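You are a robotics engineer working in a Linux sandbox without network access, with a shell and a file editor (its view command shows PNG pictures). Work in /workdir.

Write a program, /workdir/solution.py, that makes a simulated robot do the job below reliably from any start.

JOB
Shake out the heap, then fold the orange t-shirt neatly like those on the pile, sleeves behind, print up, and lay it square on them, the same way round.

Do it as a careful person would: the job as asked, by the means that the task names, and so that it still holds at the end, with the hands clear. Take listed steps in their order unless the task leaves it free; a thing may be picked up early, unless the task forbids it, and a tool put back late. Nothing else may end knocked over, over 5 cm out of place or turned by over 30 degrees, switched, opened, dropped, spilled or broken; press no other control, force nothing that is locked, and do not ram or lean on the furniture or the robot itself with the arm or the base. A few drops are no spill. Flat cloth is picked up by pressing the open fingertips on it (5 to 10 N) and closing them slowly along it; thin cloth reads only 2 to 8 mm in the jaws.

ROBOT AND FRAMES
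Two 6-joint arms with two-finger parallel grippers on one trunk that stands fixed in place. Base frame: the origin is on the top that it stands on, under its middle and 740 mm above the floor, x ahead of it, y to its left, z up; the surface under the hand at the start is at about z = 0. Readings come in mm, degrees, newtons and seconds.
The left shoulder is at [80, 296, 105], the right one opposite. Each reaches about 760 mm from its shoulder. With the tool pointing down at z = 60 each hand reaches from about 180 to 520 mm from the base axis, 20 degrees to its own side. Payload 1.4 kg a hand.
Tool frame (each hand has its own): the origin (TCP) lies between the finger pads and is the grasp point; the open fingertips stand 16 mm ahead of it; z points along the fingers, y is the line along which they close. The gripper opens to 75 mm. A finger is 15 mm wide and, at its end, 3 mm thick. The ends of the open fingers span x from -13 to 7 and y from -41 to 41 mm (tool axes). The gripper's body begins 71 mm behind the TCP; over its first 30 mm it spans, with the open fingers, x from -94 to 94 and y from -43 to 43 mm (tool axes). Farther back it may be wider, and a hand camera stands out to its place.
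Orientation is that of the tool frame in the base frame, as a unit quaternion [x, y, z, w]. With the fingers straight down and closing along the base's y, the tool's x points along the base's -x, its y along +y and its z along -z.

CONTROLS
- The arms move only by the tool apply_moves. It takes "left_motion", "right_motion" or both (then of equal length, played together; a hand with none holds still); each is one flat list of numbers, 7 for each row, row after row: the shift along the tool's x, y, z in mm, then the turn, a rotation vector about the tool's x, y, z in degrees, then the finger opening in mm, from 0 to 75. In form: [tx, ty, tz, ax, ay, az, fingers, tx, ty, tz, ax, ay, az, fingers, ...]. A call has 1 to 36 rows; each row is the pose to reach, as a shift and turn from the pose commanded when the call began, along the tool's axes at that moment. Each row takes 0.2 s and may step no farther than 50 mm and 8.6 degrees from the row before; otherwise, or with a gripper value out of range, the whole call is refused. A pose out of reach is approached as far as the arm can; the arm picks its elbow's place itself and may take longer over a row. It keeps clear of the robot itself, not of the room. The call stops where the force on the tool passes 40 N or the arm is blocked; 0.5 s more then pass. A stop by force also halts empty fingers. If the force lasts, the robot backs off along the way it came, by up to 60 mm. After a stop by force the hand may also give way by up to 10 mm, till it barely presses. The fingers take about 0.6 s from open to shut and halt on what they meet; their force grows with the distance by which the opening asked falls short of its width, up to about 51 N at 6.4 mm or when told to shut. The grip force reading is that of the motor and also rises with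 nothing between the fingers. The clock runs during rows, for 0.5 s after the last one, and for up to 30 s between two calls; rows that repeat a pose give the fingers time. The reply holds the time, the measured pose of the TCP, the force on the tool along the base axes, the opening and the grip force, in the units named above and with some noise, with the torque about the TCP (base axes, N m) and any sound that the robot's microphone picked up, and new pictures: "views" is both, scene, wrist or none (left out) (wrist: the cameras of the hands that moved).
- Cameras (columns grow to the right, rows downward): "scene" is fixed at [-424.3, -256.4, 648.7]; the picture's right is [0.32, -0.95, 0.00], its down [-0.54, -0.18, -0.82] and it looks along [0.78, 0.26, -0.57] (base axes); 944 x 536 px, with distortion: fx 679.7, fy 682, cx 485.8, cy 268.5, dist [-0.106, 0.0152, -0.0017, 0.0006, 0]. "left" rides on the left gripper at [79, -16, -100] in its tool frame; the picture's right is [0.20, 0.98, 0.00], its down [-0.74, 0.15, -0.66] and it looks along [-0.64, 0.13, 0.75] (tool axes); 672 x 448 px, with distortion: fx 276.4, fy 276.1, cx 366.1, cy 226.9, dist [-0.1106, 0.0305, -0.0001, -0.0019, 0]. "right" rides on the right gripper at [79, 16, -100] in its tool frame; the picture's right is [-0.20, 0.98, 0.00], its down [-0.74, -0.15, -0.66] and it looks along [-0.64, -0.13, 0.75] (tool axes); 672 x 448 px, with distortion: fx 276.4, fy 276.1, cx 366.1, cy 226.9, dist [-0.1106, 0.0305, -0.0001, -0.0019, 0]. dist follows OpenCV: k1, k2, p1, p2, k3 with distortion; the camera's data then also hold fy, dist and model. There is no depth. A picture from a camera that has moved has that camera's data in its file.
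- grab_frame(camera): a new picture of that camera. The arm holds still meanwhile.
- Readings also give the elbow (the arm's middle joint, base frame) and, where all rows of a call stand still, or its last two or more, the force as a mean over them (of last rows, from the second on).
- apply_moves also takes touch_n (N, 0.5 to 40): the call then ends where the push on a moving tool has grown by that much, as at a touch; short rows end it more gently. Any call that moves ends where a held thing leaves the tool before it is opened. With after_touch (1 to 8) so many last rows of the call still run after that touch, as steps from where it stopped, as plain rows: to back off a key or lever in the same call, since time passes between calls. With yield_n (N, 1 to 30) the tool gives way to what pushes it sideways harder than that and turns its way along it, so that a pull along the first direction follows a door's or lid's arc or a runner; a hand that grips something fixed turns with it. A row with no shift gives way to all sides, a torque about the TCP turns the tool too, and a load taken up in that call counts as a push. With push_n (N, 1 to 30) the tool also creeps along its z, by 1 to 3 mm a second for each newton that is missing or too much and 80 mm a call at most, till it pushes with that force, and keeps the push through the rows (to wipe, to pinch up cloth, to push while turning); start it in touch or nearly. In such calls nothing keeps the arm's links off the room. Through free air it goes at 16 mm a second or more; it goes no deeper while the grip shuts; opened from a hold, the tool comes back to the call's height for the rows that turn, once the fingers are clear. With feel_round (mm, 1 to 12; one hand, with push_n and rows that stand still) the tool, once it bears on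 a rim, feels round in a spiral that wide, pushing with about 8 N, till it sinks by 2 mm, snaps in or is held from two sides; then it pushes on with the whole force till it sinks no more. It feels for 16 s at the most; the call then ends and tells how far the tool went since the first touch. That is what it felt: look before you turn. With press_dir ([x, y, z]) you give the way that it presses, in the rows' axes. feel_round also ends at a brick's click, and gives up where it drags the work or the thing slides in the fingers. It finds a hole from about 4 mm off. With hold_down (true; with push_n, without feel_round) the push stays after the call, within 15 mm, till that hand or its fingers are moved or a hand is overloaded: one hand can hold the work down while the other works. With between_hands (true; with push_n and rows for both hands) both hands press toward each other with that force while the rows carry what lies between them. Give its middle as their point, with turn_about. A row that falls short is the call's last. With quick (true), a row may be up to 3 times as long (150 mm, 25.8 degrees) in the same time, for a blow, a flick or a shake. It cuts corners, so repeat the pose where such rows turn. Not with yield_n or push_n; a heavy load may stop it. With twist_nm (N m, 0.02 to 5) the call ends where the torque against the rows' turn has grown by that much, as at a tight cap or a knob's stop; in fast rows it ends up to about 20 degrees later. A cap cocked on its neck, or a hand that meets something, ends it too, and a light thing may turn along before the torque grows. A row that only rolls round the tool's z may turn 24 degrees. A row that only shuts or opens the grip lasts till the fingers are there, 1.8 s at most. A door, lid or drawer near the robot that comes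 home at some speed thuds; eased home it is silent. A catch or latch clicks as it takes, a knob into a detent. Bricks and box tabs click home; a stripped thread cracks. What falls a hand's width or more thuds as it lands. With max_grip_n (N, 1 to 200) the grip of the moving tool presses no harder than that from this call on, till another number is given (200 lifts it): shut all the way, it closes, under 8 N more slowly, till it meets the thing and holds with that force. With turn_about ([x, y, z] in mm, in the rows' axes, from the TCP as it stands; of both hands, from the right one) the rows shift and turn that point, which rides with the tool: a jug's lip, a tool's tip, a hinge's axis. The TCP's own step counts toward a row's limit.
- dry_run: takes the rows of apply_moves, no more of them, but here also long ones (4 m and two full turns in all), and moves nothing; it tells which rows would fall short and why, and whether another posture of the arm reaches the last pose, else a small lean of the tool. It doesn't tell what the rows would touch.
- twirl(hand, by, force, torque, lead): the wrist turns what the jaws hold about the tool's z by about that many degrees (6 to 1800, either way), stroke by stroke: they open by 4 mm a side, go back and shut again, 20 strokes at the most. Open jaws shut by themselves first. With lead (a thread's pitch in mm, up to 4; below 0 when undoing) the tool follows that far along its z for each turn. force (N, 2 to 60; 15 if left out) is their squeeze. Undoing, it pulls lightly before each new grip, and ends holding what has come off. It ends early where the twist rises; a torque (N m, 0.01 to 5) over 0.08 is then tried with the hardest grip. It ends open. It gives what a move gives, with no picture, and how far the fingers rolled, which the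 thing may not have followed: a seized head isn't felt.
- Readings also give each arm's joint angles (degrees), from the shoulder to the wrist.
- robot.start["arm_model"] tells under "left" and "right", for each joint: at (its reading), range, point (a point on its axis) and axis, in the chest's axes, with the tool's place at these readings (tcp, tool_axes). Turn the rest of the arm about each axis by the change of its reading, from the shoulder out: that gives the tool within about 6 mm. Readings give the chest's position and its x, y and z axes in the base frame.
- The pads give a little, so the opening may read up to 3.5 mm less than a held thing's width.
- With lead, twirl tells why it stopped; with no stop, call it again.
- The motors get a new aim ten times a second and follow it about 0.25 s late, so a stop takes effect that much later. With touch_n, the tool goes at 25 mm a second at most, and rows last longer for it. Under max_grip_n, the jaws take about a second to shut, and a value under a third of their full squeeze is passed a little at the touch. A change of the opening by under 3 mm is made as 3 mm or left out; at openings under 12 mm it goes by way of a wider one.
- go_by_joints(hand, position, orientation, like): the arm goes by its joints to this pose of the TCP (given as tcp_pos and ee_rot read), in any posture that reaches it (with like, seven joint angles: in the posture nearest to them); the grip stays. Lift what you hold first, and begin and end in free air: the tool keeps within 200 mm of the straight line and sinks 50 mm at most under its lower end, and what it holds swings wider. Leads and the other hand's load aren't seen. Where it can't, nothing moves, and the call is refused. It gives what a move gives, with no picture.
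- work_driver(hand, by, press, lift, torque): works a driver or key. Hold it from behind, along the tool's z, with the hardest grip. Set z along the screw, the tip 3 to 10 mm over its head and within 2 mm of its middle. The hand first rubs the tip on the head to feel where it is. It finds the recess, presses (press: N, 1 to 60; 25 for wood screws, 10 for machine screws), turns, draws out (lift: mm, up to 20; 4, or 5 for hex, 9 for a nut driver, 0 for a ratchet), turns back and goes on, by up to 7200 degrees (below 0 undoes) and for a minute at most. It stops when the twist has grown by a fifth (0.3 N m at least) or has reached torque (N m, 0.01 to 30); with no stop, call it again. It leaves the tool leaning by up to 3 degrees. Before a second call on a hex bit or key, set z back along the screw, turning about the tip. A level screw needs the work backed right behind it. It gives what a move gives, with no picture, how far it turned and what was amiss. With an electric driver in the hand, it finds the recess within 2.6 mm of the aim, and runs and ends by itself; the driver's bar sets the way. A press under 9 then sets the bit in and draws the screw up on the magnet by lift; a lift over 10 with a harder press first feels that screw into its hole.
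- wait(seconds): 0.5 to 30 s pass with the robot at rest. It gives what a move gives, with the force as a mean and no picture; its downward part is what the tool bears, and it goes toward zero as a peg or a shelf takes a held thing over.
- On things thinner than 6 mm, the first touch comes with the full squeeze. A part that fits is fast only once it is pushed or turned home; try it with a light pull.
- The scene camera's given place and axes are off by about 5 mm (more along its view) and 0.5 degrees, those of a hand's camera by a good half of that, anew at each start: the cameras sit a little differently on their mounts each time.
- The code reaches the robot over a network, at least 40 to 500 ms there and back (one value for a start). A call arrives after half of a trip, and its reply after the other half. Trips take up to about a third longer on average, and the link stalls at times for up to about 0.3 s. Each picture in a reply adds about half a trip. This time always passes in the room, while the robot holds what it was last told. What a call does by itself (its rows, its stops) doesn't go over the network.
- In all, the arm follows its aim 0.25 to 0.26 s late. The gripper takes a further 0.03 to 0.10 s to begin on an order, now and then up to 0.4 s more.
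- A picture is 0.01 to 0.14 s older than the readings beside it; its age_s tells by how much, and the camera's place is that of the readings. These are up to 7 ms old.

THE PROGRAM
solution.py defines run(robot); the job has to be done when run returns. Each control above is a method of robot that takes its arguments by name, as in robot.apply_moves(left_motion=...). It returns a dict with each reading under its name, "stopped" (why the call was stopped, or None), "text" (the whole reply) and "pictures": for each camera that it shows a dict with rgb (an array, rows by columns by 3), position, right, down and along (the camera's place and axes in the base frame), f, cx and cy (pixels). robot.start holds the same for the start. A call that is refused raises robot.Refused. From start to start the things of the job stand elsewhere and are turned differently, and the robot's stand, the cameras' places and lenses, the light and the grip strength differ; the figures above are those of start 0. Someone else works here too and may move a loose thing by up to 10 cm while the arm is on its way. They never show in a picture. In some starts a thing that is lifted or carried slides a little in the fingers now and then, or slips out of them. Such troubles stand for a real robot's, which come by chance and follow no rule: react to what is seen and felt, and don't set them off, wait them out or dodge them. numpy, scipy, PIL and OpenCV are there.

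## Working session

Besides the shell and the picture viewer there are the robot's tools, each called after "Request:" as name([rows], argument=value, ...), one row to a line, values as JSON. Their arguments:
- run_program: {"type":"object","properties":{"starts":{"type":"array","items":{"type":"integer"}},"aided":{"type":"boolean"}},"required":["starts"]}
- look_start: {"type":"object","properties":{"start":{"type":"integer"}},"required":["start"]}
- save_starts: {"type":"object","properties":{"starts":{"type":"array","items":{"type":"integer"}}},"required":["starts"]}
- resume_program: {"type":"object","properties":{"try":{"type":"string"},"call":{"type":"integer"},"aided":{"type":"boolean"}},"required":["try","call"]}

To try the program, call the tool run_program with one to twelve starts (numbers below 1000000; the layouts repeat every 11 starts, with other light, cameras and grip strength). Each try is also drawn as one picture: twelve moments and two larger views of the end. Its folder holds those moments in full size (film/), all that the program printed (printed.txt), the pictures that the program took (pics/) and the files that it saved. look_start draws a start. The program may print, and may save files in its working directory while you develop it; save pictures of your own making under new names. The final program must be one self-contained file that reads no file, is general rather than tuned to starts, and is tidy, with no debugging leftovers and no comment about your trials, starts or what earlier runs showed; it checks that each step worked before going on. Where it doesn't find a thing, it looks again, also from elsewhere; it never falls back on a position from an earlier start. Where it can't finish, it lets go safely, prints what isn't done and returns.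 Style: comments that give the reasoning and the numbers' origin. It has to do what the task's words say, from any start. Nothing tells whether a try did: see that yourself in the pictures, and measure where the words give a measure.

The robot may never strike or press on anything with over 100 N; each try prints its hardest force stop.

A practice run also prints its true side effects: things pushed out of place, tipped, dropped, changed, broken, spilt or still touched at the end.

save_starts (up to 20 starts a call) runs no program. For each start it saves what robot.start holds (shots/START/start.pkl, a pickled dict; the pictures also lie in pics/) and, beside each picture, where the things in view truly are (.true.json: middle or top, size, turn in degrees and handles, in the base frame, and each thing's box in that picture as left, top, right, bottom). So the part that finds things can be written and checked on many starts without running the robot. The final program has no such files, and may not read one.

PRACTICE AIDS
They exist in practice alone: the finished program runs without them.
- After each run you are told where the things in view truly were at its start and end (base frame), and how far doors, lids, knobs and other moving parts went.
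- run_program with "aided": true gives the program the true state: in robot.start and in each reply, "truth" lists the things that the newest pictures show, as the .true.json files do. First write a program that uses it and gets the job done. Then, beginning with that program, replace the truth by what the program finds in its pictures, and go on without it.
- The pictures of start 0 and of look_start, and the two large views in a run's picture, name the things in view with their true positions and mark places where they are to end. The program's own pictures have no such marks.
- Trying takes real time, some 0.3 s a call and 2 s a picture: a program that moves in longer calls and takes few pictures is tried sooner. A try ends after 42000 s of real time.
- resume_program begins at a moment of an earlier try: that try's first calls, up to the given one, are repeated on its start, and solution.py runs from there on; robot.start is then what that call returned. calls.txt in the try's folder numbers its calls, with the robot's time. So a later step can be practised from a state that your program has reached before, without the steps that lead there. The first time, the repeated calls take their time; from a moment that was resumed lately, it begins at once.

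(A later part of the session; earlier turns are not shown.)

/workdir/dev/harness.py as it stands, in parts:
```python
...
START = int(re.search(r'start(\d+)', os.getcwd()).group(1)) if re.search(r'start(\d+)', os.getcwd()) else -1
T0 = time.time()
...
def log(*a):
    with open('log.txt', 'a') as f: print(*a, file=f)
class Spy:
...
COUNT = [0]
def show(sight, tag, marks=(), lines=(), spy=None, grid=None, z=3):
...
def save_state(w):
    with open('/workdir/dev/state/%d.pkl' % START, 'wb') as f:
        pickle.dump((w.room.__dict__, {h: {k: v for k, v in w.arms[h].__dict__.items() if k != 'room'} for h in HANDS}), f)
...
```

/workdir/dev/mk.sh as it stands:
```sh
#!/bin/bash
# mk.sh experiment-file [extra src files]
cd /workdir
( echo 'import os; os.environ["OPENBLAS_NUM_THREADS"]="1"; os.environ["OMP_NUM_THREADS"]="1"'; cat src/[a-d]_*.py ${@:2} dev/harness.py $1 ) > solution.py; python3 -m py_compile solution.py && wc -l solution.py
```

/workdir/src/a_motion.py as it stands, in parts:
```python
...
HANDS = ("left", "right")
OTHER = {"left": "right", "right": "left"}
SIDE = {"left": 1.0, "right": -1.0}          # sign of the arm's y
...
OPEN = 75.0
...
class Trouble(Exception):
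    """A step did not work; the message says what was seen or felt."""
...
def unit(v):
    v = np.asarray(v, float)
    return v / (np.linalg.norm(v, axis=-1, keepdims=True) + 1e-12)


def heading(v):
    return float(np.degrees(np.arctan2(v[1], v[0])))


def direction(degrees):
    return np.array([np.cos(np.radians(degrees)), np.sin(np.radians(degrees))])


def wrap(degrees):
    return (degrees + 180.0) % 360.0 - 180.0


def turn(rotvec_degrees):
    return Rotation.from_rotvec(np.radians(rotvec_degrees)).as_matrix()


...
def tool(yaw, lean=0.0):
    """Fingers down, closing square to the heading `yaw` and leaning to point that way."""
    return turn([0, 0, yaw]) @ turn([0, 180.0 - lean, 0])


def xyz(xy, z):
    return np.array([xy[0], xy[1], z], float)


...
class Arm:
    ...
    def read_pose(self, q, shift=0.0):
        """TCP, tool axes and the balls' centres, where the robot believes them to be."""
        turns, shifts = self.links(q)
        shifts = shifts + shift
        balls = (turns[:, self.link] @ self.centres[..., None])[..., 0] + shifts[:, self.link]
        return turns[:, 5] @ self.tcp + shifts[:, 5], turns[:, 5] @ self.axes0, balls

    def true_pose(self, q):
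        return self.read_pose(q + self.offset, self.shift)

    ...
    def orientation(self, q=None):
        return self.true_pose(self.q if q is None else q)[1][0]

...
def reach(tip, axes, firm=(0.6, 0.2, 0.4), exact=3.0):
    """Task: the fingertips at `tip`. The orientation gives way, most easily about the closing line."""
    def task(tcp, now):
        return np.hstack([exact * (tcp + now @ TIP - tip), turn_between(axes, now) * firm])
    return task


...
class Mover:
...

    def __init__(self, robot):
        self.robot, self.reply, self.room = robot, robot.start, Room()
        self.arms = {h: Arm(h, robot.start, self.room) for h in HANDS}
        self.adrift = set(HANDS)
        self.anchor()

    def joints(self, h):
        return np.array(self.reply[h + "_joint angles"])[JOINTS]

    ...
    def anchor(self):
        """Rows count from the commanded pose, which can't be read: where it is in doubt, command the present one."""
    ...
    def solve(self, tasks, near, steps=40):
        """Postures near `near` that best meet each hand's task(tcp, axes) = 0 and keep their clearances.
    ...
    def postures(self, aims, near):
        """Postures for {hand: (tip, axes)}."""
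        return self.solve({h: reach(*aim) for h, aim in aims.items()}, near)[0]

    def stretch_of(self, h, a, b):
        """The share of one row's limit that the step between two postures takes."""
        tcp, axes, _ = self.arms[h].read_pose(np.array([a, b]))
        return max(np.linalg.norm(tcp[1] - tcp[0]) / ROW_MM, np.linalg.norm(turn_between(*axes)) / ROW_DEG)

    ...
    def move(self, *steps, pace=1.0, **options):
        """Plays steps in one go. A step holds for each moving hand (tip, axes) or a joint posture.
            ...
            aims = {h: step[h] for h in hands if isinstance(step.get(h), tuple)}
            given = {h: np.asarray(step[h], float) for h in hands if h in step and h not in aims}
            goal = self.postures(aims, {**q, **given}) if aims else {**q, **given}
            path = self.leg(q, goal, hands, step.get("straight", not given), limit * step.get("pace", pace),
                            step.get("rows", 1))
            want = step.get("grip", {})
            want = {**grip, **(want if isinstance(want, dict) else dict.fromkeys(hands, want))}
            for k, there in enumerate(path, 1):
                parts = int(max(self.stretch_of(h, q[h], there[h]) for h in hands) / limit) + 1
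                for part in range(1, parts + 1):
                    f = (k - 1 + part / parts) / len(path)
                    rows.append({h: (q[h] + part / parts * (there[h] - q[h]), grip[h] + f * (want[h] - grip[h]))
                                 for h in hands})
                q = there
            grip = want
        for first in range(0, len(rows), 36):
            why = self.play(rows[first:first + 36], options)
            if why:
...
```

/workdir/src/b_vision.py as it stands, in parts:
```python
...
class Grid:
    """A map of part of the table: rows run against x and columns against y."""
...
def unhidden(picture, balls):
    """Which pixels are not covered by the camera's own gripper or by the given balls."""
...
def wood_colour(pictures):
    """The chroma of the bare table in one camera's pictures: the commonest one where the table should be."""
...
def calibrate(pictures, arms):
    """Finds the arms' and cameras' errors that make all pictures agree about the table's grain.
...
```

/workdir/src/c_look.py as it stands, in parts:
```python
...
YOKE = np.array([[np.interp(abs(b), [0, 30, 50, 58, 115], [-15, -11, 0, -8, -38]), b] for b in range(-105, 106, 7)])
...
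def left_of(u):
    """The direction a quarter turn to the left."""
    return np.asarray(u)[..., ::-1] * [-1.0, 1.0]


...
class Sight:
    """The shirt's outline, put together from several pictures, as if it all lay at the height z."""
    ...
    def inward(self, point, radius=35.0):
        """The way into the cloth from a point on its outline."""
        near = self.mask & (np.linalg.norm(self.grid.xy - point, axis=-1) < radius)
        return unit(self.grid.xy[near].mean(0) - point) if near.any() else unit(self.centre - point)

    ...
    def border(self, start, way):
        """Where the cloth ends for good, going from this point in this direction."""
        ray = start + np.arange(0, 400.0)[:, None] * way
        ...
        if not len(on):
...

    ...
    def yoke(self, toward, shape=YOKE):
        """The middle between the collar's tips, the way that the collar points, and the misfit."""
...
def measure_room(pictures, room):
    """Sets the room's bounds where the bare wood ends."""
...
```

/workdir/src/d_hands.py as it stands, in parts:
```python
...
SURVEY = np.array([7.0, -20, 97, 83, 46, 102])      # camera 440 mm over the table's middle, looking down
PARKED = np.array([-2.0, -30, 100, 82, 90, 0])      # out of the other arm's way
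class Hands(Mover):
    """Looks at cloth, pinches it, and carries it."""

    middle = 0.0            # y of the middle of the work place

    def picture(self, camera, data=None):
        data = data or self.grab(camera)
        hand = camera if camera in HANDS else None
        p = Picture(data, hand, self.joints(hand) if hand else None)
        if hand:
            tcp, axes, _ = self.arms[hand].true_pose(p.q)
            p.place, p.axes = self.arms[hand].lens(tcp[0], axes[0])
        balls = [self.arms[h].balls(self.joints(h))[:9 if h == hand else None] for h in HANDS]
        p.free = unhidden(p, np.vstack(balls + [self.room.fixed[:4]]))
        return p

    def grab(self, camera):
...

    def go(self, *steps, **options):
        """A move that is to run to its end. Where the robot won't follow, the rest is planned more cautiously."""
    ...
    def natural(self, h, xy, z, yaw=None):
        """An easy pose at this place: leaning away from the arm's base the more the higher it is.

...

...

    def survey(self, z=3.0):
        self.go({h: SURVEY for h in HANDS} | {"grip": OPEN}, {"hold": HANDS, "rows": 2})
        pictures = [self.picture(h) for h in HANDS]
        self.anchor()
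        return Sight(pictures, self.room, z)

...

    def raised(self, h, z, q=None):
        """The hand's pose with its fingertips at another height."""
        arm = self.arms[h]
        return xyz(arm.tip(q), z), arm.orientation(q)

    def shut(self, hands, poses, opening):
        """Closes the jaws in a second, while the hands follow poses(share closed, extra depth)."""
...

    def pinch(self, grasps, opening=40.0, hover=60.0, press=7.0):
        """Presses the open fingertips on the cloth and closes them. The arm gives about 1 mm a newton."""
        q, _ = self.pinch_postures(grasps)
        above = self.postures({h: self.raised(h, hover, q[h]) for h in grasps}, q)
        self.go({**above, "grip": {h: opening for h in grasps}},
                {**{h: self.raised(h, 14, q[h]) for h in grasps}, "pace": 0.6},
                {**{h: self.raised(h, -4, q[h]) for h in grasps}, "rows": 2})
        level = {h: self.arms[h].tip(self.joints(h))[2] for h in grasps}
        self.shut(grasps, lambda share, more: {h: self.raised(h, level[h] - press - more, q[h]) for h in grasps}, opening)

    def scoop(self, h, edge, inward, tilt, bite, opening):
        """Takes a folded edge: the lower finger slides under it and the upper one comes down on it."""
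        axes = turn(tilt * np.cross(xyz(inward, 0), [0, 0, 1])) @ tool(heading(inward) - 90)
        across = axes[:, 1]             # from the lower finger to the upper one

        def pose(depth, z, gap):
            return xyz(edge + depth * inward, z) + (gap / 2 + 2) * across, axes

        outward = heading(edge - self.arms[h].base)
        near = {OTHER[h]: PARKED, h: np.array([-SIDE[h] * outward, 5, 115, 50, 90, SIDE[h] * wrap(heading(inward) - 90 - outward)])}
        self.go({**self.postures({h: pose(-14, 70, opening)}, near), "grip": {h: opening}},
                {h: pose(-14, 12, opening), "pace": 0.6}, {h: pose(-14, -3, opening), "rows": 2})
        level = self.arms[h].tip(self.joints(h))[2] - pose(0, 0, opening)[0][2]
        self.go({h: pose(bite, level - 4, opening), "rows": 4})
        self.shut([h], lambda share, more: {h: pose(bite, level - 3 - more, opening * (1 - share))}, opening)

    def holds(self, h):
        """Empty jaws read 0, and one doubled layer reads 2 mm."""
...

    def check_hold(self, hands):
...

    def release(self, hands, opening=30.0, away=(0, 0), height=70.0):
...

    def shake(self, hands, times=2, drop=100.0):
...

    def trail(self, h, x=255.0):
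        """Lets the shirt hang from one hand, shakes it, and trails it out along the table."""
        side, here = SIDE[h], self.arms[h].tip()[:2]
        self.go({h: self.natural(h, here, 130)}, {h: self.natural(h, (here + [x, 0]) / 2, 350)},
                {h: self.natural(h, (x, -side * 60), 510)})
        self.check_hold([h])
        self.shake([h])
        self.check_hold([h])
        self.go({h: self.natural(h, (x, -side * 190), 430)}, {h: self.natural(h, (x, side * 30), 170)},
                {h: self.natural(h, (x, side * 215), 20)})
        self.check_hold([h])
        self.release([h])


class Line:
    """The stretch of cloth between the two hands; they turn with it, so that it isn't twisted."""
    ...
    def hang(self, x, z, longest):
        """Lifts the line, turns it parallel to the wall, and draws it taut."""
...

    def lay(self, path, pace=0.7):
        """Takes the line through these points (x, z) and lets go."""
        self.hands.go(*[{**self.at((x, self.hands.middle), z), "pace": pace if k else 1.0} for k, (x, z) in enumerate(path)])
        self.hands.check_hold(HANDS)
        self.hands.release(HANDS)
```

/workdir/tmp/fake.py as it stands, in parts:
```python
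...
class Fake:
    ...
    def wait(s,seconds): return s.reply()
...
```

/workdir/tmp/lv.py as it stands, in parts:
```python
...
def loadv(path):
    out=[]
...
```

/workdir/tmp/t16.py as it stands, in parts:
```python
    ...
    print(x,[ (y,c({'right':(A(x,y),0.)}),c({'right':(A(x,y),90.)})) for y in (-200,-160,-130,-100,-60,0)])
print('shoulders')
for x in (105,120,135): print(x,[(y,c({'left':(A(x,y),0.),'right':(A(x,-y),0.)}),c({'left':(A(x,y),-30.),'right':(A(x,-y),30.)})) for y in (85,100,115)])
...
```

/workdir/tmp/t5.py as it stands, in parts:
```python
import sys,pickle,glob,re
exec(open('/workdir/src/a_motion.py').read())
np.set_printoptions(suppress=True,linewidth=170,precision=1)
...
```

View /workdir/tmp/a.png

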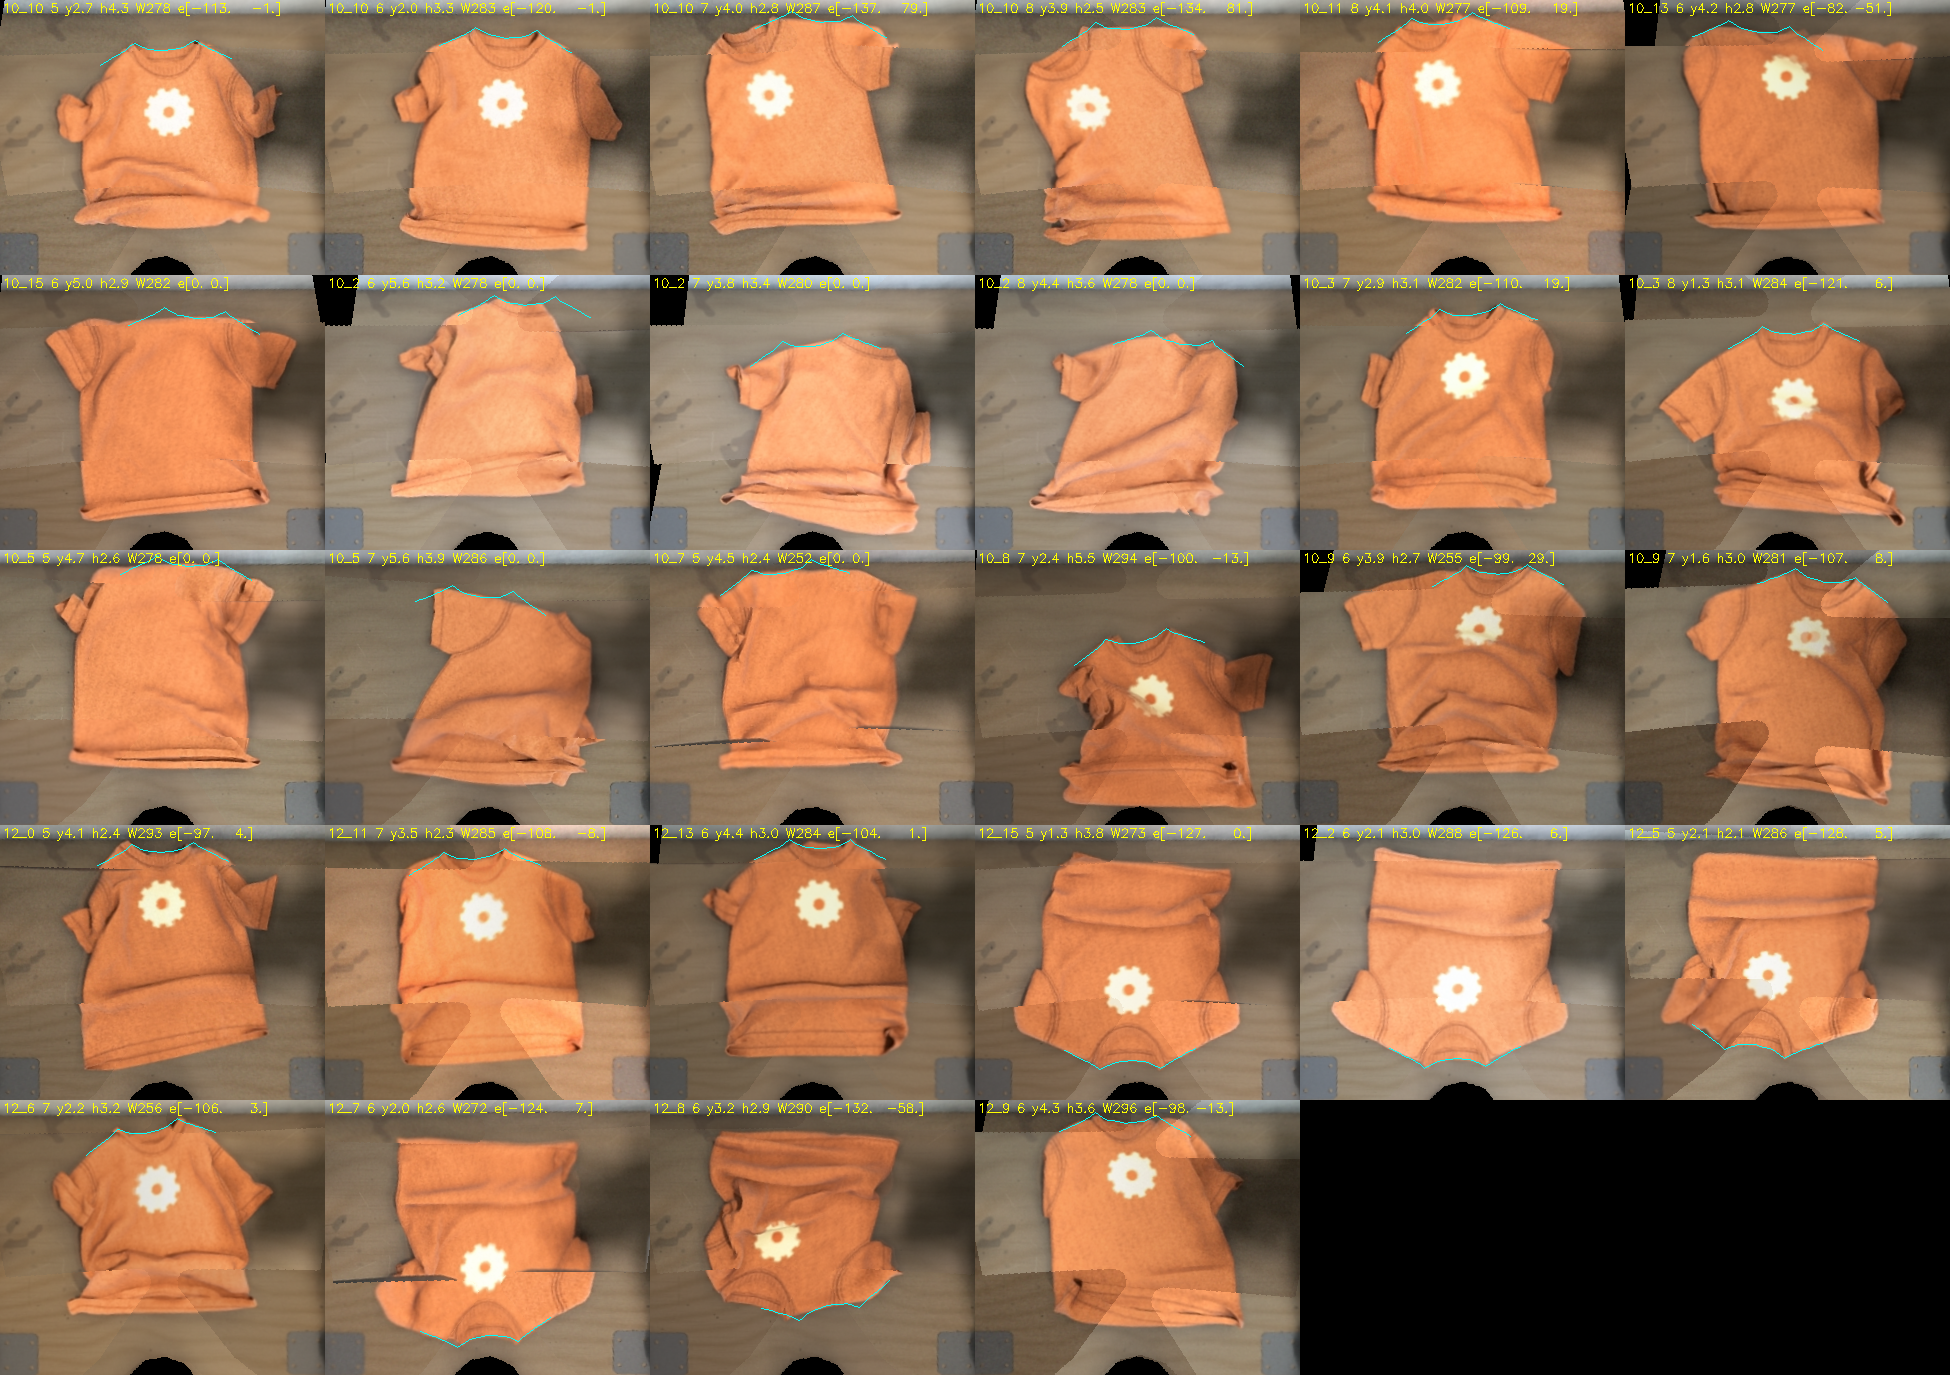

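```bash
cd /workdir; python3 - <<'EOF'
p='src/a_motion.py'; s=open(p).read()
s=s.replace("""                parts = int(max(self.stretch_of(h, q[h], there[h]) for h in hands) / limit) + 1
""","""                parts = next(n for n in itertools.count(1) if all(
                    self.stretch_of(h, *pair) < limit for h in hands
                    for pair in itertools.pairwise(np.linspace(q[h], there[h], n + 1))))
""")
open(p,'w').write(s)
p='src/d_hands.py'; s=open(p).read()
s=s.replace("""    middle = 0.0            # y of the middle of the work place

""","""    def __init__(self, robot):
        super().__init__(robot)
        self.middle = 0.0           # y of the middle of the work place
        self.wood = {}              # the table's colour, by camera

""")
s=s.replace("""        p.free = unhidden(p, np.vstack(balls + [self.room.fixed[:4]]))
""","""        p.free, p.wood = unhidden(p, np.vstack(balls + [self.room.fixed[:4]])), self.wood.get(camera)
""")
a=s.index("    def survey("); b=s.index("    def raised(")
s=s[:a]+'''    def travel(self, goal, grip):
        """Takes empty hands to these postures: together, or one after the other where that keeps them apart."""
        def crowding(steps):
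            q, worst = {h: self.arms[h].q for h in HANDS}, 0.0
            for step in steps:
                path = {h: np.linspace(q[h], step.get(h, q[h]), 12) for h in HANDS}
                read = {h: self.arms[h].read_pose(path[h])[2] for h in HANDS}
                worst += sum(self.arms[h].crowding(path[h], self.arms[h].true_pose(path[h])[2], read[h], read[OTHER[h]]).max(1).sum()
                             for h in HANDS)
                q = {**q, **step}
            return worst + 20 * len(steps)

        orders = [[goal]] + [[{h: goal[h]}, goal] for h in goal] + [[{OTHER[h]: PARKED}, {h: goal[h]}, goal] for h in goal]
        self.go(*[{**step, "grip": grip} for step in min(orders, key=crowding)])

    def survey(self, z=3.0):
        self.travel(dict.fromkeys(HANDS, SURVEY), OPEN)
        self.robot.wait(seconds=0.5)
        pictures = [self.picture(h) for h in HANDS]
        self.anchor()
        return Sight(pictures, self.room, z)

    def pinch_postures(self, grasps, turning=0.0):
        """The best postures for {hand: (spot, heading along which it closes)}, and their cost.

        Of a hand's two ways round, that one is preferred which leaves room for `turning` afterwards."""
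        choices = []
        for h, (spot, closing) in grasps.items():
            yaw = heading(spot - self.arms[h].base)
            rolls = [roll for roll in wrap(closing + np.array([90, 270]) - yaw) if abs(roll) < 130]
            choices.append([(h, reach(xyz(spot, 0), tool(yaw + roll), (1.5, 0.2, 0.4)),
                             np.array([-SIDE[h] * yaw, 5, 115, 50, 90, np.clip(SIDE[h] * roll, -110, 110)]),
                             0.01 * (yaw + roll + turning + 35 * SIDE[h]) ** 2) for roll in rolls])
        found = []
        for choice in itertools.product(*choices):
            q, cost = self.solve({h: task for h, task, _, _ in choice},
                                 {**dict.fromkeys(HANDS, PARKED), **{h: seed for h, _, seed, _ in choice}})
            found.append((cost + sum(twist for _, _, _, twist in choice), q, cost))
        return min(found, key=lambda f: f[0])[1:]

'''+s[b:]
a=s.index("    def pinch(self"); b=s.index("    def scoop(")
s=s[:a]+'''    def pinch(self, grasps, opening=40.0, hover=60.0, turning=0.0, toward=None):
        """Presses the open fingertips on the cloth with 7 N (the arm gives 1 mm a newton) and closes them.

        With `toward`, the finger on that side stays in its place, so that the cloth there isn't drawn."""
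        q, cost = self.pinch_postures(grasps, turning)
        if cost > 900:
            raise Trouble("the hands can't get at the cloth there")
        self.travel(self.postures({h: self.raised(h, hover, q[h]) for h in grasps}, q), opening)
        self.go({**{h: self.raised(h, 14, q[h]) for h in grasps}, "pace": 0.6},
                {**{h: self.raised(h, -4, q[h]) for h in grasps}, "rows": 2})
        level = {h: self.arms[h].tip(self.joints(h))[2] for h in grasps}
        slide = {h: np.zeros(2) if toward is None else direction(closing) * np.sign(direction(closing) @ toward) * opening / 2
                 for h, (_, closing) in grasps.items()}
        self.shut(grasps, lambda share, more: {
            h: (xyz(self.arms[h].tip(q[h])[:2] + share * slide[h], level[h] - 7 - more), self.arms[h].orientation(q[h]))
            for h in grasps}, opening)

'''+s[b:]
s=s.replace("""        self.go({**self.postures({h: pose(-14, 70, opening)}, near), "grip": {h: opening}},
                {h: pose(-14, 12, opening), "pace": 0.6}, {h: pose(-14, -3, opening), "rows": 2})
""","""        self.travel(self.postures({h: pose(-14, 70, opening)}, near), opening)
        self.go({h: pose(-14, 12, opening), "pace": 0.6}, {h: pose(-14, -3, opening), "rows": 2})
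""")
s=s.replace("""        side, here = SIDE[h], self.arms[h].tip()[:2]
        self.go({h: self.natural(h, here, 130)}, {h: self.natural(h, (here + [x, 0]) / 2, 350)},
                {h: self.natural(h, (x, -side * 60), 510)})
""","""        side, here, y = SIDE[h], self.arms[h].tip()[:2], self.middle
        self.go({h: self.natural(h, here, 130)}, {h: self.natural(h, (here + [x, y]) / 2, 350)},
                {h: self.natural(h, (x, y - side * 60), 510)})
""").replace("""        self.go({h: self.natural(h, (x, -side * 190), 430)}, {h: self.natural(h, (x, side * 30), 170)},
                {h: self.natural(h, (x, side * 215), 20)})""","""        self.go({h: self.natural(h, (x, y - side * 190), 430)}, {h: self.natural(h, (x, y + side * 30), 170)},
                {h: self.natural(h, (x, y + side * 215), 20)})""")
s=s.replace('''    def lay(self, path, pace=0.7):
        """Takes the line through these points (x, z) and lets go."""
        self.hands.go(*[{**self.at((x, self.hands.middle), z), "pace": pace if k else 1.0} for k, (x, z) in enumerate(path)])''',
'''    def lay(self, path, y=0.0):
        """Takes the line through these points (x, z) and lets go."""
        self.hands.go(*[{**self.at((x, self.hands.middle + y), z), "pace": 0.7 if k else 1.0} for k, (x, z) in enumerate(path)])''')
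open(p,'w').write(s)
EOF
cat > src/e_spread.py <<'EOF'


# ---------------------------------------------------------------- shaking out

# The shirt, measured lying flat (mm): its body's width, and from the collar's tips to the print's middle.
BODY, PRINT_DOWN = 280.0, 126.0


class Flat:
    """What is seen of a shirt that was laid out along x with its collar toward `toward`."""

    def __init__(self, sight, toward):
        self.sight = sight
        self.top, self.up, yoke_misfit = sight.yoke(toward)
        self.hem, self.down, self.width, hem_misfit = sight.hem(heading(-toward) + np.arange(-30, 31, 2))
        emblem, area = sight.emblem()
        self.face_up = area > 2500          # the whole print covers 4000 mm2
        # A flat yoke fits to 2 mm, a bunched one to 3 or more; the print tells a shoulder from the collar.
        self.good_yoke = yoke_misfit < 2.9 and (
            not self.face_up or np.linalg.norm(self.top - PRINT_DOWN * self.up - emblem) < 22)
        self.good_hem = hem_misfit < 4.2
        self.whole = sight.area > 70000
        log('  flat: yoke %.1f hem %.1f W %.0f print %.0f' % (yoke_misfit, hem_misfit, self.width, area), (self.top - PRINT_DOWN * self.up - emblem) if self.face_up else '')

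    def shoulder(self, across):
        """A place to pinch on the shoulder, so far to the left of the collar's middle."""
        return self.sight.border(self.top - 70 * self.up + across * left_of(self.up), self.up) - 20 * self.up


class Spreader(Hands):
    """Gets from a heap to a shirt that lies flat and print up."""

    def best_grasps(self, grasps, turning=0.0):
        """The grasps, with either hand turned a little where it can't otherwise get there."""
        found = []
        for turns in sorted(itertools.product((0, 35, -35), repeat=len(grasps)), key=np.count_nonzero):
            tried = {h: (spot, closing + t) for (h, (spot, closing)), t in zip(grasps.items(), turns)}
            found.append((self.pinch_postures(tried, turning)[1] + 50 * np.count_nonzero(turns), tried))
            if found[-1][0] < 150:
                break
        return min(found, key=lambda f: f[0])

    def corner_grasp(self, sight, corner):
        way = sight.inward(corner)
        spot = corner + 17 * way
        return np.minimum(spot, [self.room.far - 42, np.inf]), heading(way) + 90

    def pair(self, grasps):
        return dict(zip(HANDS, sorted(grasps, key=lambda g: -g[0][1])))

    def shake_by_one(self, sight, point):
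        """Hangs the shirt from the outline's point nearest to this one that a hand can take, and trails it out."""
        for corner in sorted(sight.outline[::12], key=lambda p: np.linalg.norm(p - point)):
            for h in sorted(HANDS, key=lambda h: -SIDE[h] * (corner[1] - self.middle)):
                cost, grasp = self.best_grasps({h: self.corner_grasp(sight, corner)})
                if cost < 200:
                    show(sight, 'trail', [grasp[h][0]], spy=self.robot)
                    self.pinch(grasp, hover=90)
                    self.trail(h)
                    return h
        raise Trouble("no hand can get at the shirt")

    def spread_by(self, sight, corners):
        """Draws the shirt taut between two corners and lays it down with the rest trailing toward the wall."""
        grasps = self.best_grasps(self.pair([self.corner_grasp(sight, c) for c in corners]))[1]
        show(sight, 'spread', [g[0] for g in grasps.values()], spy=self.robot)
        self.pinch(grasps)
        line = Line(self)
        line.hang(280, 350, 445)
        log('span', line.span)
        x = np.interp(line.span, [260, 440], [135, 185])        # a long line has to clear the arms' feet
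        line.lay([(self.room.far - 45, 300), (330, 240), (x + 10, 90), (x, 14)])

    def lay_out(self, sight, grasps, longest, length):
        """Hangs the shirt by its hem or shoulders, `length` long, and lays it away from the robot.

        It is longer than the table is deep, so a pleat across its middle takes up the rest."""
        grasps = self.best_grasps(self.pair(grasps))[1]
        show(sight, 'lay%d' % length, [g[0] for g in grasps.values()], spy=self.robot)
        self.pinch(grasps, opening=36)
        line = Line(self)
        line.hang(280, length + 35, longest)
        log('span', line.span)
        self.shake(HANDS, 1)
        near, far = 112.0, self.room.far - 62
        back = (length - 5 - (far - near)) / 2          # the pleat is three layers thick
        turn_at = near + 0.55 * length
        line.lay([(near, length), (near + 60, length - 60), (turn_at, 0.45 * length),
                  (turn_at - back, 0.45 * length - back), (far, 10)])

    def lay_by_hem(self, sight, middle, down, width):
        self.lay_out(sight, [(sight.border(middle - 45 * down + side * (width / 2 - 22) * left_of(down), down) - 18 * down,
                              heading(down)) for side in (1, -1)], BODY + 5, 365)

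    def trailing_corners(self, sight):
        """After a spread: the two corners that trailed, or the one that did and the end farther from it."""
        ends = sight.ends()
        along = unit(ends[0] - ends[1])
        beyond = (sight.outline - ends[0]) @ -left_of(along)
        if beyond.max() < 70:
            return None
        trailing = sight.outline[beyond > max(50, beyond.max() - 130)]
        corners = [trailing[(trailing @ (side * along - 1.2 * left_of(along))).argmax()] for side in (1, -1)]
        if 200 < np.linalg.norm(corners[0] - corners[1]) < 310 and np.linalg.norm(ends[0] - ends[1]) > 380:
            return corners, True
        tip = sight.outline[beyond.argmax()]
        return [tip, max(ends, key=lambda end: np.linalg.norm(end - tip))], False

    def shake_out(self, sight, rounds=14):
        """Hanging from any point, a shirt's lowest point is a corner; held by two corners it shows others.

        That leads from corner to corner to the hem, by which the whole shirt can be laid flat."""
        last, tail, spreads, lays = None, None, 0, 0
        for _ in range(rounds):
            try:
                flat = Flat(sight, direction(180 if last == "hem" else 0)) if last in ("hem", "shoulders") else None
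                if flat and flat.whole and flat.face_up and flat.good_yoke and flat.good_hem:
                    return flat
                middle, down, width, misfit = sight.hem()
                ends = sight.ends()
                corners = self.trailing_corners(sight) if last == "spread" and spreads < 4 else None
                log('  after', last, 'hem %.1f W %.0f area %.0f ends %.0f' % (misfit, width, sight.area, np.linalg.norm(ends[0] - ends[1])), corners)
                if flat and flat.whole and flat.good_yoke and lays < 4 and (last == "hem") != flat.face_up:
                    # Laid from the near end, the shirt turns over; from the far end it keeps its face.
                    last, lays = "shoulders", lays + 1
                    self.lay_out(sight, [(flat.shoulder(side * 105), heading(flat.up)) for side in (1, -1)], 240, 335)
                elif misfit < 4.0 and width > 245 and sight.area > (70000 if flat else 50000) and lays < 4:
                    last, lays = "hem", lays + 1
                    self.lay_by_hem(sight, middle, down, width)
                elif corners and corners[1] and lays < 4:
                    last, lays = "hem", lays + 1
                    self.lay_out(sight, [self.corner_grasp(sight, c) for c in corners[0]], BODY + 5, 365)
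                elif corners or last in ("trail", "trail again") and np.linalg.norm(ends[0] - ends[1]) > (400 if last == "trail" else 340):
                    last, spreads = "spread", spreads + 1
                    self.spread_by(sight, corners[0] if corners else ends)
                else:
                    point = ends[HANDS.index(tail)] if last in ("trail", "trail again") else max(
                        ends, key=lambda end: np.linalg.norm(end - sight.centre))
                    last, spreads, lays = "trail again" if last in ("trail", "trail again") else "trail", 0, 0
                    tail = OTHER[self.shake_by_one(sight, point)]
            except Trouble as trouble:
                log('TROUBLE', trouble)
                last = None
                self.put_down()
            if time.time() - T0 > LIMIT:
                break
            sight = self.survey()
        raise Trouble("the shirt could not be laid flat")

    def put_down(self):
        """Lowers whatever the hands still hold to the middle of the table and lets go."""
        self.anchor()
        holding = [h for h in HANDS if self.arms[h].grip == 0 and self.holds(h)]
        low = [h for h in HANDS if self.arms[h].tip()[2] < 60]
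        if low:
            self.move({h: self.raised(h, 70) for h in low})
        idle = [h for h in HANDS if h not in holding]
        if holding:
            if idle:
                self.move({**dict.fromkeys(idle, PARKED), "grip": OPEN})
            self.move({h: self.natural(h, (240, self.middle + SIDE[h] * 130), 40) for h in holding})
            self.release(holding)
EOF
cat > dev/e9.py <<'EOF'
LIMIT = 3000
F = 83.
def hanging(w, spy, tag):
    cv2.imwrite('h%02d_%s.jpg' % (COUNT[0], tag), w.grab('scene')['rgb'][..., ::-1])
def begin(spy):
    w = Spreader(spy)
    pics = [w.picture(c, spy.start['pictures'][c]) for c in ('left', 'right', 'scene')]
    for q in ([22, -8, 92, 84, 90, -60], [-5, -14, 102, 64, 90, 50], SURVEY):
        w.go({h: np.array(q, float) for h in HANDS}, {'hold': HANDS, 'rows': 2})
        pics += [w.picture(h) for h in HANDS]
    pics.append(w.picture('scene'))
    for c in ('left', 'right', 'scene'):
        own = [p for p in pics if (p.hand or 'scene') == c]; w.wood[c] = wood_colour(own)
        for p in own: p.wood = w.wood[c]
    n = calibrate(pics, w.arms); measure_room(pics, w.room)
    log('calib', n, w.room.far, w.room.left, w.room.right, w.wood)
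    save_state(w)
    with open('calib.pkl', 'wb') as f: pickle.dump([dict(p.__dict__, rgb=cv2.imencode('.png', p.rgb)[1], free=cv2.imencode('.png', p.free)[1]) for p in pics], f)
    return w, Sight(pics[-3:-1], w.room, 10)
def first_fold(w, flat, spy):
    s = flat.sight; v = left_of(flat.down)
    hem = s.border(flat.hem - 45 * flat.down + F * v, flat.down) - 18 * flat.down
    gs = {'left': (hem, heading(v)), 'right': (flat.shoulder(-F), heading(left_of(flat.up)))}
    turning = 90 if flat.up[0] < 0 else -90
    show(s, 'faceup', [g[0] for g in gs.values()], [flat.top + YOKE @ [flat.up, left_of(flat.up)]], spy=spy); log('cost', w.pinch_postures(gs, turning)[1])
    w.pinch(gs, opening=36, turning=turning); line = Line(w); line.hang(260, 340, 362); log('span', line.span)
    w.shake(HANDS, 1, 60); hanging(w, spy, 'fold1')
    line.lay([(140, 305), (130, 265), (w.room.far - 62, 10)], 20)
class Strip:
    def __init__(self, sight, up):
        out = left_of(up); along = sight.outline @ up
        edge = np.array([sight.border(sight.centre + (t - sight.centre @ up) * up, out) for t in np.linspace(along.min() + 40, along.max() - 70, 12)])
        slope, offset = np.polyfit(edge @ up, edge @ out, 1)
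        self.up = unit(up + slope * out); self.inward = -left_of(self.up)
        self.top, _, self.misfit = sight.yoke(self.up, YOKE[np.abs(YOKE[:, 1]) <= 70])
        self.half = (self.top - offset * out) @ self.inward; self.origin = self.top - self.half * self.inward
        self.length = (self.top - sight.border(self.top - 200 * self.up, -self.up)) @ self.up
        self.widths = [(sight.border(self.at(t, 40), self.inward) - self.origin) @ self.inward for t in (70, 130, 200, 280, self.length - 35)]
        log('strip half %.0f length %.0f misfit %.1f' % (self.half, self.length, self.misfit), np.round(self.widths))
    def at(self, down, across): return self.origin - down * self.up + across * self.inward
def fold_over(w, travel, peak, land, tilt=0.0):
    """travel: {hand: xy vector}"""
    a = {h: w.arms[h].tip() for h in travel}; R = {h: w.arms[h].orientation() for h in travel}; steps = []
    for f in (.08, .2, .35, .5, .65, .8, .92, 1):
        st = {'pace': .55}
        for h, d in travel.items():
            n = np.linalg.norm(d); z = min(peak[h], 6 + .95 * n * f, land + .9 * n * (1 - f))
            st[h] = (xyz(a[h][:2] + f * d, z), turn(tilt * f * unit(np.cross([0, 0, 1.], xyz(d, 0)))) @ R[h])
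        steps.append(st)
    w.go(*steps[:4]); w.check_hold(list(travel)); hanging(w, w.robot, 'mid'); w.go(*steps[4:]); w.check_hold(list(travel))
    w.release(list(travel), 28, 30 * unit(sum(travel.values())), 55)
def second_fold(w, s, spy, var):
    st = Strip(s, direction(-90)); W = np.clip(2 * st.half, 166, 186); n = st.inward
    hem = s.border(st.at(st.length - 24, W), n) - 13 * n
    rel = s.outline - st.origin; part = s.outline[(rel @ st.up > -230)]; b = (part - st.origin) @ n
    cuff = part[b > b.max() - 30].mean(0); sleeve = s.border(cuff - 40 * n, n) - 14 * n; sleeve = sleeve + n * min(0, (sleeve[0] - 108) / -n[0])
    gs = {'left': (hem, heading(n)), 'right': (sleeve, heading(n))}; cost, gs = w.best_grasps(gs); log('cost', cost)
    show(s, 'fold1', [hem, sleeve, st.top], [[st.at(0, 0), st.at(st.length, 0), st.at(st.length, W), st.at(0, W)]], spy=spy)
    w.pinch(gs, opening=30, toward=-n)
    d = {h: (w.arms[h].tip()[:2] - st.origin) @ n - W for h in HANDS}; log('flaps', d)
    fold_over(w, {h: -2 * d[h] * n for h in HANDS}, {h: 22 + .55 * d[h] for h in HANDS}, 20, 15)
def half_fold(w, s, spy, var):
    st = Strip(s, direction(-90)); u, n = st.up, st.inward; mid = st.widths[2] / 2; fold = st.length / 2 + 12
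    if '2' in var:
        spots = [s.border(st.at(70, b), u) - 20 * u for b in (20, st.widths[0] - 20)]
        cost, gs = w.best_grasps({h: (p, heading(n)) for h, p in zip(HANDS, spots)}); log('cost', cost)
        show(s, 'strip', spots, spy=spy); w.pinch(gs, opening=36)
    else:
        spot = s.border(st.at(70, mid), u) - 15 * u; cost, gs = w.best_grasps({'left': (spot, heading(u))}); log('cost', cost)
        show(s, 'strip', [spot], spy=spy); w.pinch(gs, opening=34, toward=-u)
    travel = {h: -2 * ((w.arms[h].tip()[:2] - st.at(fold, 0)) @ u) * u for h in gs}
    fold_over(w, travel, dict.fromkeys(gs, 135 if 'H' in var else 75 if 'L' in var else 100), 26, 0 if '2' in var else 55)
    return -u
class Packet:
    def __init__(self, sight, up):
        xy = sight.grid.xy[sight.mask]; best = None
        for u in direction(heading(up) + np.arange(-40, 41, 1.)).T:
            low, high = np.percentile(xy @ np.array([u, left_of(u)]).T, [1, 99], axis=0)
            if best is None or np.prod(high - low) < best[0]: best = (np.prod(high - low), u, low, high)
        _, self.up, low, high = best; self.size = (high - low) / .98 + 3; self.centre = (low + high) / 2 @ [self.up, left_of(self.up)]
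        log('packet', self.centre, heading(self.up), self.size, 'fill %.2f' % (sight.area / np.prod(self.size)))
    def box(self): return self.centre + np.array([[-1, -1], [-1, 1], [1, 1], [1, -1]]) * self.size / 2 @ [self.up, left_of(self.up)]
def tow_plan(w, pk, goal, goal_up, leads):
    best = None; t = np.linspace(0, 1, 41)[:, None]
    for lead in leads:
        d = np.min(pk.size / 2 / (np.abs(direction(lead)) + 1e-6)) - 12; behind = 72 ** 2 / d + 10
        e0, e1 = direction(heading(pk.up) + lead), direction(heading(goal_up) + lead); a0, a1 = pk.centre - behind * e0, goal - behind * e1; D = np.linalg.norm(a1 - a0)
        for k0, k1 in itertools.product((.15, .3, .45, .6, .8, 1.), (.05, .1, .2, .3, .45, .6)):
            p = [a0, a0 + k0 * D * e0, a1 - k1 * D * e1, a1]
            axle = (1 - t) ** 3 * p[0] + 3 * t * (1 - t) ** 2 * p[1] + 3 * t * t * (1 - t) * p[2] + t ** 3 * p[3]
            e = unit((1 - t) ** 2 * (p[1] - p[0]) + 2 * t * (1 - t) * (p[2] - p[1]) + t * t * (p[3] - p[2]))
            yaw = np.degrees(np.unwrap(np.arctan2(e[:, 1], e[:, 0]))) - lead; up = direction(yaw).T; centre = axle + behind * e
            far = centre[:, 0] + np.abs(up) @ pk.size / 2 - (w.room.far - 10)
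            cost = 3 * np.maximum(far, 0).max() ** 2
            for foot, r in ((w.arms['right'].base, 62), (w.arms['left'].base, 62), (np.zeros(2), 62)):
                rel = foot - centre; gap = np.linalg.norm(np.maximum(np.abs(np.c_[(rel * up).sum(1), (rel * left_of(up)).sum(1)]) - pk.size / 2, 0), axis=1)
                cost += 3 * np.maximum(r - gap, 0).max() ** 2
            step = np.linalg.norm(np.diff(axle, axis=0), axis=1) + 1e-6; near = np.linalg.norm(centre - goal, axis=1)[1:] < 200
            cost += (np.diff(yaw) ** 2 / step * (1 + 5 * near)).sum()
            if best is None or cost < best[0]: best = (cost, lead, centre + d * e, yaw, centre, d)
    log('tow plan cost %.0f lead %.0f' % best[:2]); return best
def tow(w, s, pk, goal, goal_up, leads, top, lift, tilt, spy):
    h = 'right'; cost, lead, grip, yaw, centre, d = tow_plan(w, pk, goal, goal_up, leads); e = direction(heading(pk.up) + lead)
    edge = s.border(pk.centre, e); show(s, 'packet', [edge], [pk.box(), np.vstack([grip, grip[::-1]])], spy=spy, z=12)
    w.scoop(h, edge, -e, tilt, 16 if tilt > 30 else 8, 62 if tilt > 30 else 50); w.check_hold([h]); R = w.arms[h].orientation(); g0 = w.arms[h].tip()[:2]
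    rel = (g0 - pk.centre) @ e; log('grip at %.0f planned %.0f' % (rel, d)); steps = []
    pick = [k for k in range(41) if k % 4 == 0 or abs(yaw[k] - yaw[k - 1]) > 4]
    for k in pick[1:]:
        e = direction(yaw[k] + lead); left = np.linalg.norm(np.diff(centre[k:], axis=0), axis=1).sum(); tip = centre[k] + rel * e
        z = np.interp(left, [0, 70, 300, 370], [top + 16, top + lift, top + lift, 25]) if top else 22 - 8 * (k == 40)
        tip = tip - .35 * max(0, z - top - 20) * e
        steps.append({h: (xyz(tip, z), turn([0, 0, yaw[k] - yaw[0]]) @ R), 'pace': .5})
    w.go({h: w.raised(h, 22), 'pace': .5}, *steps[:-3]); hanging(w, spy, 'tow'); w.go(*steps[-3:]); w.check_hold([h]); log('tip', w.arms[h].tip(), 'wanted', steps[-1][h][0])
    back = -w.arms[h].orientation()[:, 2]; tip = w.arms[h].tip(); R = w.arms[h].orientation()
    w.go({h: (tip + [0, 0, 6], R), 'grip': 26., 'rows': 3}, {h: (tip + 50 * back, R), 'pace': .4}, {h: (tip + 50 * back + [0, 0, 90], R)})
def aim(w, h, target, height, offset):
    arm = w.arms[h]; lens_at = arm.lens_at + arm.mount_shift; lens = turn(arm.mount_turn) @ arm.lens_axes; ray = lens @ unit([0, -.42, 1.])
    def task(tcp, axes):
        place = tcp + axes @ lens_at
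        return np.hstack([300 * (axes @ ray - unit(target - place)), (place - target - xyz(offset, height)) * [.3, .3, .5]])
    out = heading(target[:2] - arm.base)
    found = [w.solve({h: task}, {h: np.array([-SIDE[h] * out, -20, 100, 80, 90, r]), OTHER[h]: PARKED}) for r in (-90, 0, 90)]
    return min(found, key=lambda f: f[1])
def look_pile(w, spy, tag, centre, c):
    ps = []
    for off in (-70 * c, 70 * c):
        q, cost = aim(w, 'right', xyz(centre, 40), 380, off); w.travel(q, OPEN); spy.wait(seconds=.5); ps.append(w.picture('right')); log('aim cost %.0f' % cost, ps[-1].place, q['right'])
    ps.append(w.picture('scene')); x, y = centre; g = Grid((x - 200, x + 200), (y - 280, y + 280), 1.0)
    box = centre + np.array([[-1, -1], [-1, 1], [1, 1], [1, -1]]) * [99.5, 90] @ [c, left_of(c)]
    s = Sight.__new__(Sight); s.pictures = ps; s.outline = np.zeros((0, 2)); s.area = 0; s.unseen = 0
    show(s, tag, [], [box], spy=spy, grid=g, z=52 if tag == 'end' else 38)
def fold_all(w, flat, spy, var, centre, c):
    first_fold(w, flat, spy); s = w.survey(6)
    second_fold(w, s, spy, var); s = w.survey(8)
    up = half_fold(w, s, spy, var); s = w.survey(12); pk = Packet(s, up); hanging(w, spy, 'packet')
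    if 'S' in var:
        tow(w, s, pk, np.array([215., -100]), c, [180], 0, 0, 15, spy); s = w.survey(12); pk = Packet(s, c)
        tow(w, s, pk, centre, c, range(-170, -85, 8), 41, 30, 15, spy)
    else: tow(w, s, pk, centre, c, [180], 41, 75 if 'U' in var else 28, 50, spy)
    look_pile(w, spy, 'end', centre, c)
def experiment(spy):
    var = VARIANTS[START]; log('variant', var)
    w, s = begin(spy)
    pile = [t for t in spy.start['truth'] if 'blue' in t['name']][0]; c = direction(pile['yaw'] + 90); centre = np.array(pile['centre'][:2])
    look_pile(w, spy, 'pile', centre, c)
    fold_all(w, w.shake_out(w.survey(10)), spy, var, centre, c)
VARIANTS = {-1: 'HS', 0: 'HS', 2: 'LB', 3: '2B', 5: 'LS', 6: 'HBU', 7: '2S', 8: 'MB', 9: 'HBU', 10: 'MB', 11: 'LS', 13: '2BU', 15: 'MS'}
EOF
sed -i 's#src/\[a-d\]_\*.py#src/[a-z]_*.py#' dev/mk.sh; dev/mk.sh dev/e9.py
cat > tmp/t19.py <<'EOF'
from lv import *
from fake import Fake
open('log.txt','w'); f=Fake(ns); spy=Spy(f); w=Spreader(spy); w.room.far=445; w.room.left=460; w.room.right=-740; f.room=w.room; t=time.time()
def view(run,k,z=3):
    ps=loadv('/workdir/runs/%s/v%02d.pkl'%(run,k)); p0=loadv('/workdir/runs/%s/v01.pkl'%run)
    for p,o in zip(ps,p0): p.wood=wood_colour([o])
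    return Sight(ps,w.room,z)
def mirror(s,dx=0,dy=0):
    s.mask=np.roll(s.mask[:,::-1],(-dx//2,-dy//2),(0,1)); s.depth=np.roll(s.depth[:,::-1],(-dx//2,-dy//2),(0,1)); s.outline=s.outline*[1,-1]+[dx,dy+2]; s.centre=s.centre*[1,-1]+[dx,dy]; return s
def T(name,fn):
    print('--',name); w.travel(dict.fromkeys(HANDS,SURVEY),OPEN); t0=f.t
    try: fn()
    except Exception: traceback.print_exc()
    print('   time %.0f'%(f.t-t0))
s=view('012_start2',1); T('trail',lambda: w.shake_by_one(s,s.ends()[0]))
s=view('012_start7',3); T('spread',lambda: w.spread_by(s,s.ends()))
for r,k in (('012_start7',4),('012_start7',5),('012_start8',5),('012_start10',3),('012_start9',3),('012_start13',4)): print(r,k,w.trailing_corners(view(r,k)))
s=view('012_start2',5); T('hem',lambda: w.lay_by_hem(s,*s.hem()[:3]))
s=view('012_start2',6); flat=Flat(s,direction(180)); T('shoulders',lambda: w.lay_out(s, [(flat.shoulder(side * 105), heading(flat.up)) for side in (1, -1)], 240, 335))
T('fold1',lambda: first_fold(w,flat,spy))
flat2=Flat(view('010_start3',8),direction(0)); T('fold1 far',lambda: first_fold(w,flat2,spy))
s=mirror(view('012_start15',6),14,10); T('fold2',lambda: second_fold(w,s,spy,''))
s=mirror(view('012_start2',7),14,20)
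for var in ('H','2'): T('half'+var,lambda: half_fold(w,s,spy,var))
s=view('012_start2',8); s=mirror(s); pk=Packet(s,direction(90)); pk.centre=np.array([313.,90]); pk.size=np.array([200.,175]); pk.up=direction(90)
s.border=lambda c,e: c+np.min(pk.size/2/(np.abs([e@pk.up,e@left_of(pk.up)])+1e-6))*e
for x,y,a in ((179,-508,-22),(220,-482,2),(80,-512,14)):
    c=direction(a); centre=np.array([x,y],float); pk.centre=np.array([313.,90]); pk.up=direction(90)
    T('towB %d'%x,lambda: tow(w,s,pk,centre,c,[180],41,28,50,spy))
    T('tug1',lambda: tow(w,s,pk,np.array([215.,-100]),c,[180],0,0,15,spy)); pk.centre=np.array([215.,-100]); pk.up=c
    T('tug2',lambda: tow(w,s,pk,centre,c,range(-170,-85,8),41,30,15,spy))
    T('look',lambda: look_pile(w,spy,'pile',centre,c))
print(time.time()-t)
EOF
cd tmp; python3 t19.py 2>&1 | cut -c1-150 | awk '/crowd|IK miss/{n++; if(n>3) next} /^--/{n=0} {print}'; grep -v '^#' log.txt | grep -v view | cut -c1-150
```

```text
1231 solution.py
-- trail
  crowd left row 0 of 14 9 idx 9 [299. 236. 109.]
  crowd right row 0 of 14 10 idx 9 [ 298. -237.  113.]
   time 18
-- spread
   time 18
012_start7 4 ([array([284., 126.]), array([336., -72.])], True)
012_start7 5 ([array([228.,  94.]), array([ 290., -122.])], True)
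012_start8 5 ([array([252., 152.]), array([ 354., -110.])], True)
012_start10 3 ([array([314.,  24.]), array([ 182., -216.])], False)
012_start9 3 ([array([340., 132.]), array([ 272., -158.])], True)
012_start13 4 ([array([326.,  86.]), array([ 348., -118.])], True)
-- hem
   time 22
-- shoulders
   time 20
-- fold1
   time 24
-- fold1 far
   time 24
-- fold2
   time 13
-- halfH
   time 14
-- half2
   time 16
-- towB 179
   time 32
-- tug1
   time 24
-- tug2
   time 18
-- look
   time 5
-- towB 220
   time 27
-- tug1
   time 20
-- tug2
   time 17
-- look
   time 13
-- towB 80
   time 23
-- tug1
   time 19
-- tug2
   time 23
-- look
   time 13
20.817119598388672
span 440.98014629245654
span 280.93655278646247
  flat: yoke 2.1 hem 3.0 W 289 print 3800 [0.3 6.4]
span 235.95489378359767
cost 50.94028850522094
span 357.9859909008264
  flat: yoke 1.3 hem 3.1 W 284 print 3820 [-4.8 -5.8]
cost 17.95450584704998
span 358.0470712417179
strip half 97 length 391 misfit 2.6 [257. 277. 245. 242. 225.]
cost 3.4568512557037723
flaps {'left': np.float64(9.00099524116564), 'right': np.float64(55.53668438940835)}
strip half 107 length 389 misfit 3.2 [167. 167. 173. 184. 198.]
cost 7.4638584064475735
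strip half 107 length 389 misfit 3.2 [167. 167. 173. 184. 198.]
cost 115.86984478456648
packet [265.9  73.2] 78.0 [231.9 265.4] fill 0.88
tow plan cost 680 lead 180
grip at 83 planned 88
tip [ 102.3 -477.1   57. ] wanted [ 102.3 -477.    57. ]
tow plan cost 1167 lead 180
grip at 90 planned 88
tip [131.7 -66.3  14.1] wanted [131.5 -66.3  14. ]
tow plan cost 26 lead -90
grip at 78 planned 75
tip [ 149.9 -579.8   57. ] wanted [ 149.9 -579.9   57. ]
aim cost 1402 [ 163.2 -462.3  364.6] [-95.7 -43.6 114.1  87.9  70.8 116.2]
aim cost 1690 [ 203.8 -476.8  362.5] [-80.6 -33.1 106.3  88.   79.7 116.2]
tow plan cost 806 lead 180
grip at 83 planned 88
tip [ 137.3 -484.9   57. ] wanted [ 137.3 -484.9   57. ]
tow plan cost 631 lead 180
grip at 90 planned 88
tip [ 125.2 -103.2   14.1] wanted [ 125.  -103.1   14. ]
tow plan cost 4 lead -98
grip at 78 planned 76
tip [ 211.8 -560.    57. ] wanted [ 211.8 -560.    57. ]
aim cost 1364 [ 135.2 -471.3  358.4] [ -21.9  -40.9  111.1   88.   105.  -116.2]
aim cost 1531 [ 238.3 -438.8  364.8] [-67.7 -33.6 105.9  87.9  80.4 116.2]
tow plan cost 103 lead 180
grip at 83 planned 88
tip [  -0.2 -532.    57. ] wanted [  -0.3 -532.    57. ]
tow plan cost 438 lead 180
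grip at 90 planned 88
tip [ 127.8 -121.7   14. ] wanted [ 127.6 -121.8   14. ]
tow plan cost 105 lead -154
grip at 99 planned 99
tip [   3.8 -575.9   57. ] wanted [   3.8 -575.9   57. ]
aim cost 2499 [  18.4 -485.1  340.7] [ -59.9  -40.5  113.1   88.8  101.7 -116.3]
aim cost 1780 [ 136.  -467.7  354.6] [-102.5  -46.3  113.    88.5   82.5  116.2]
```

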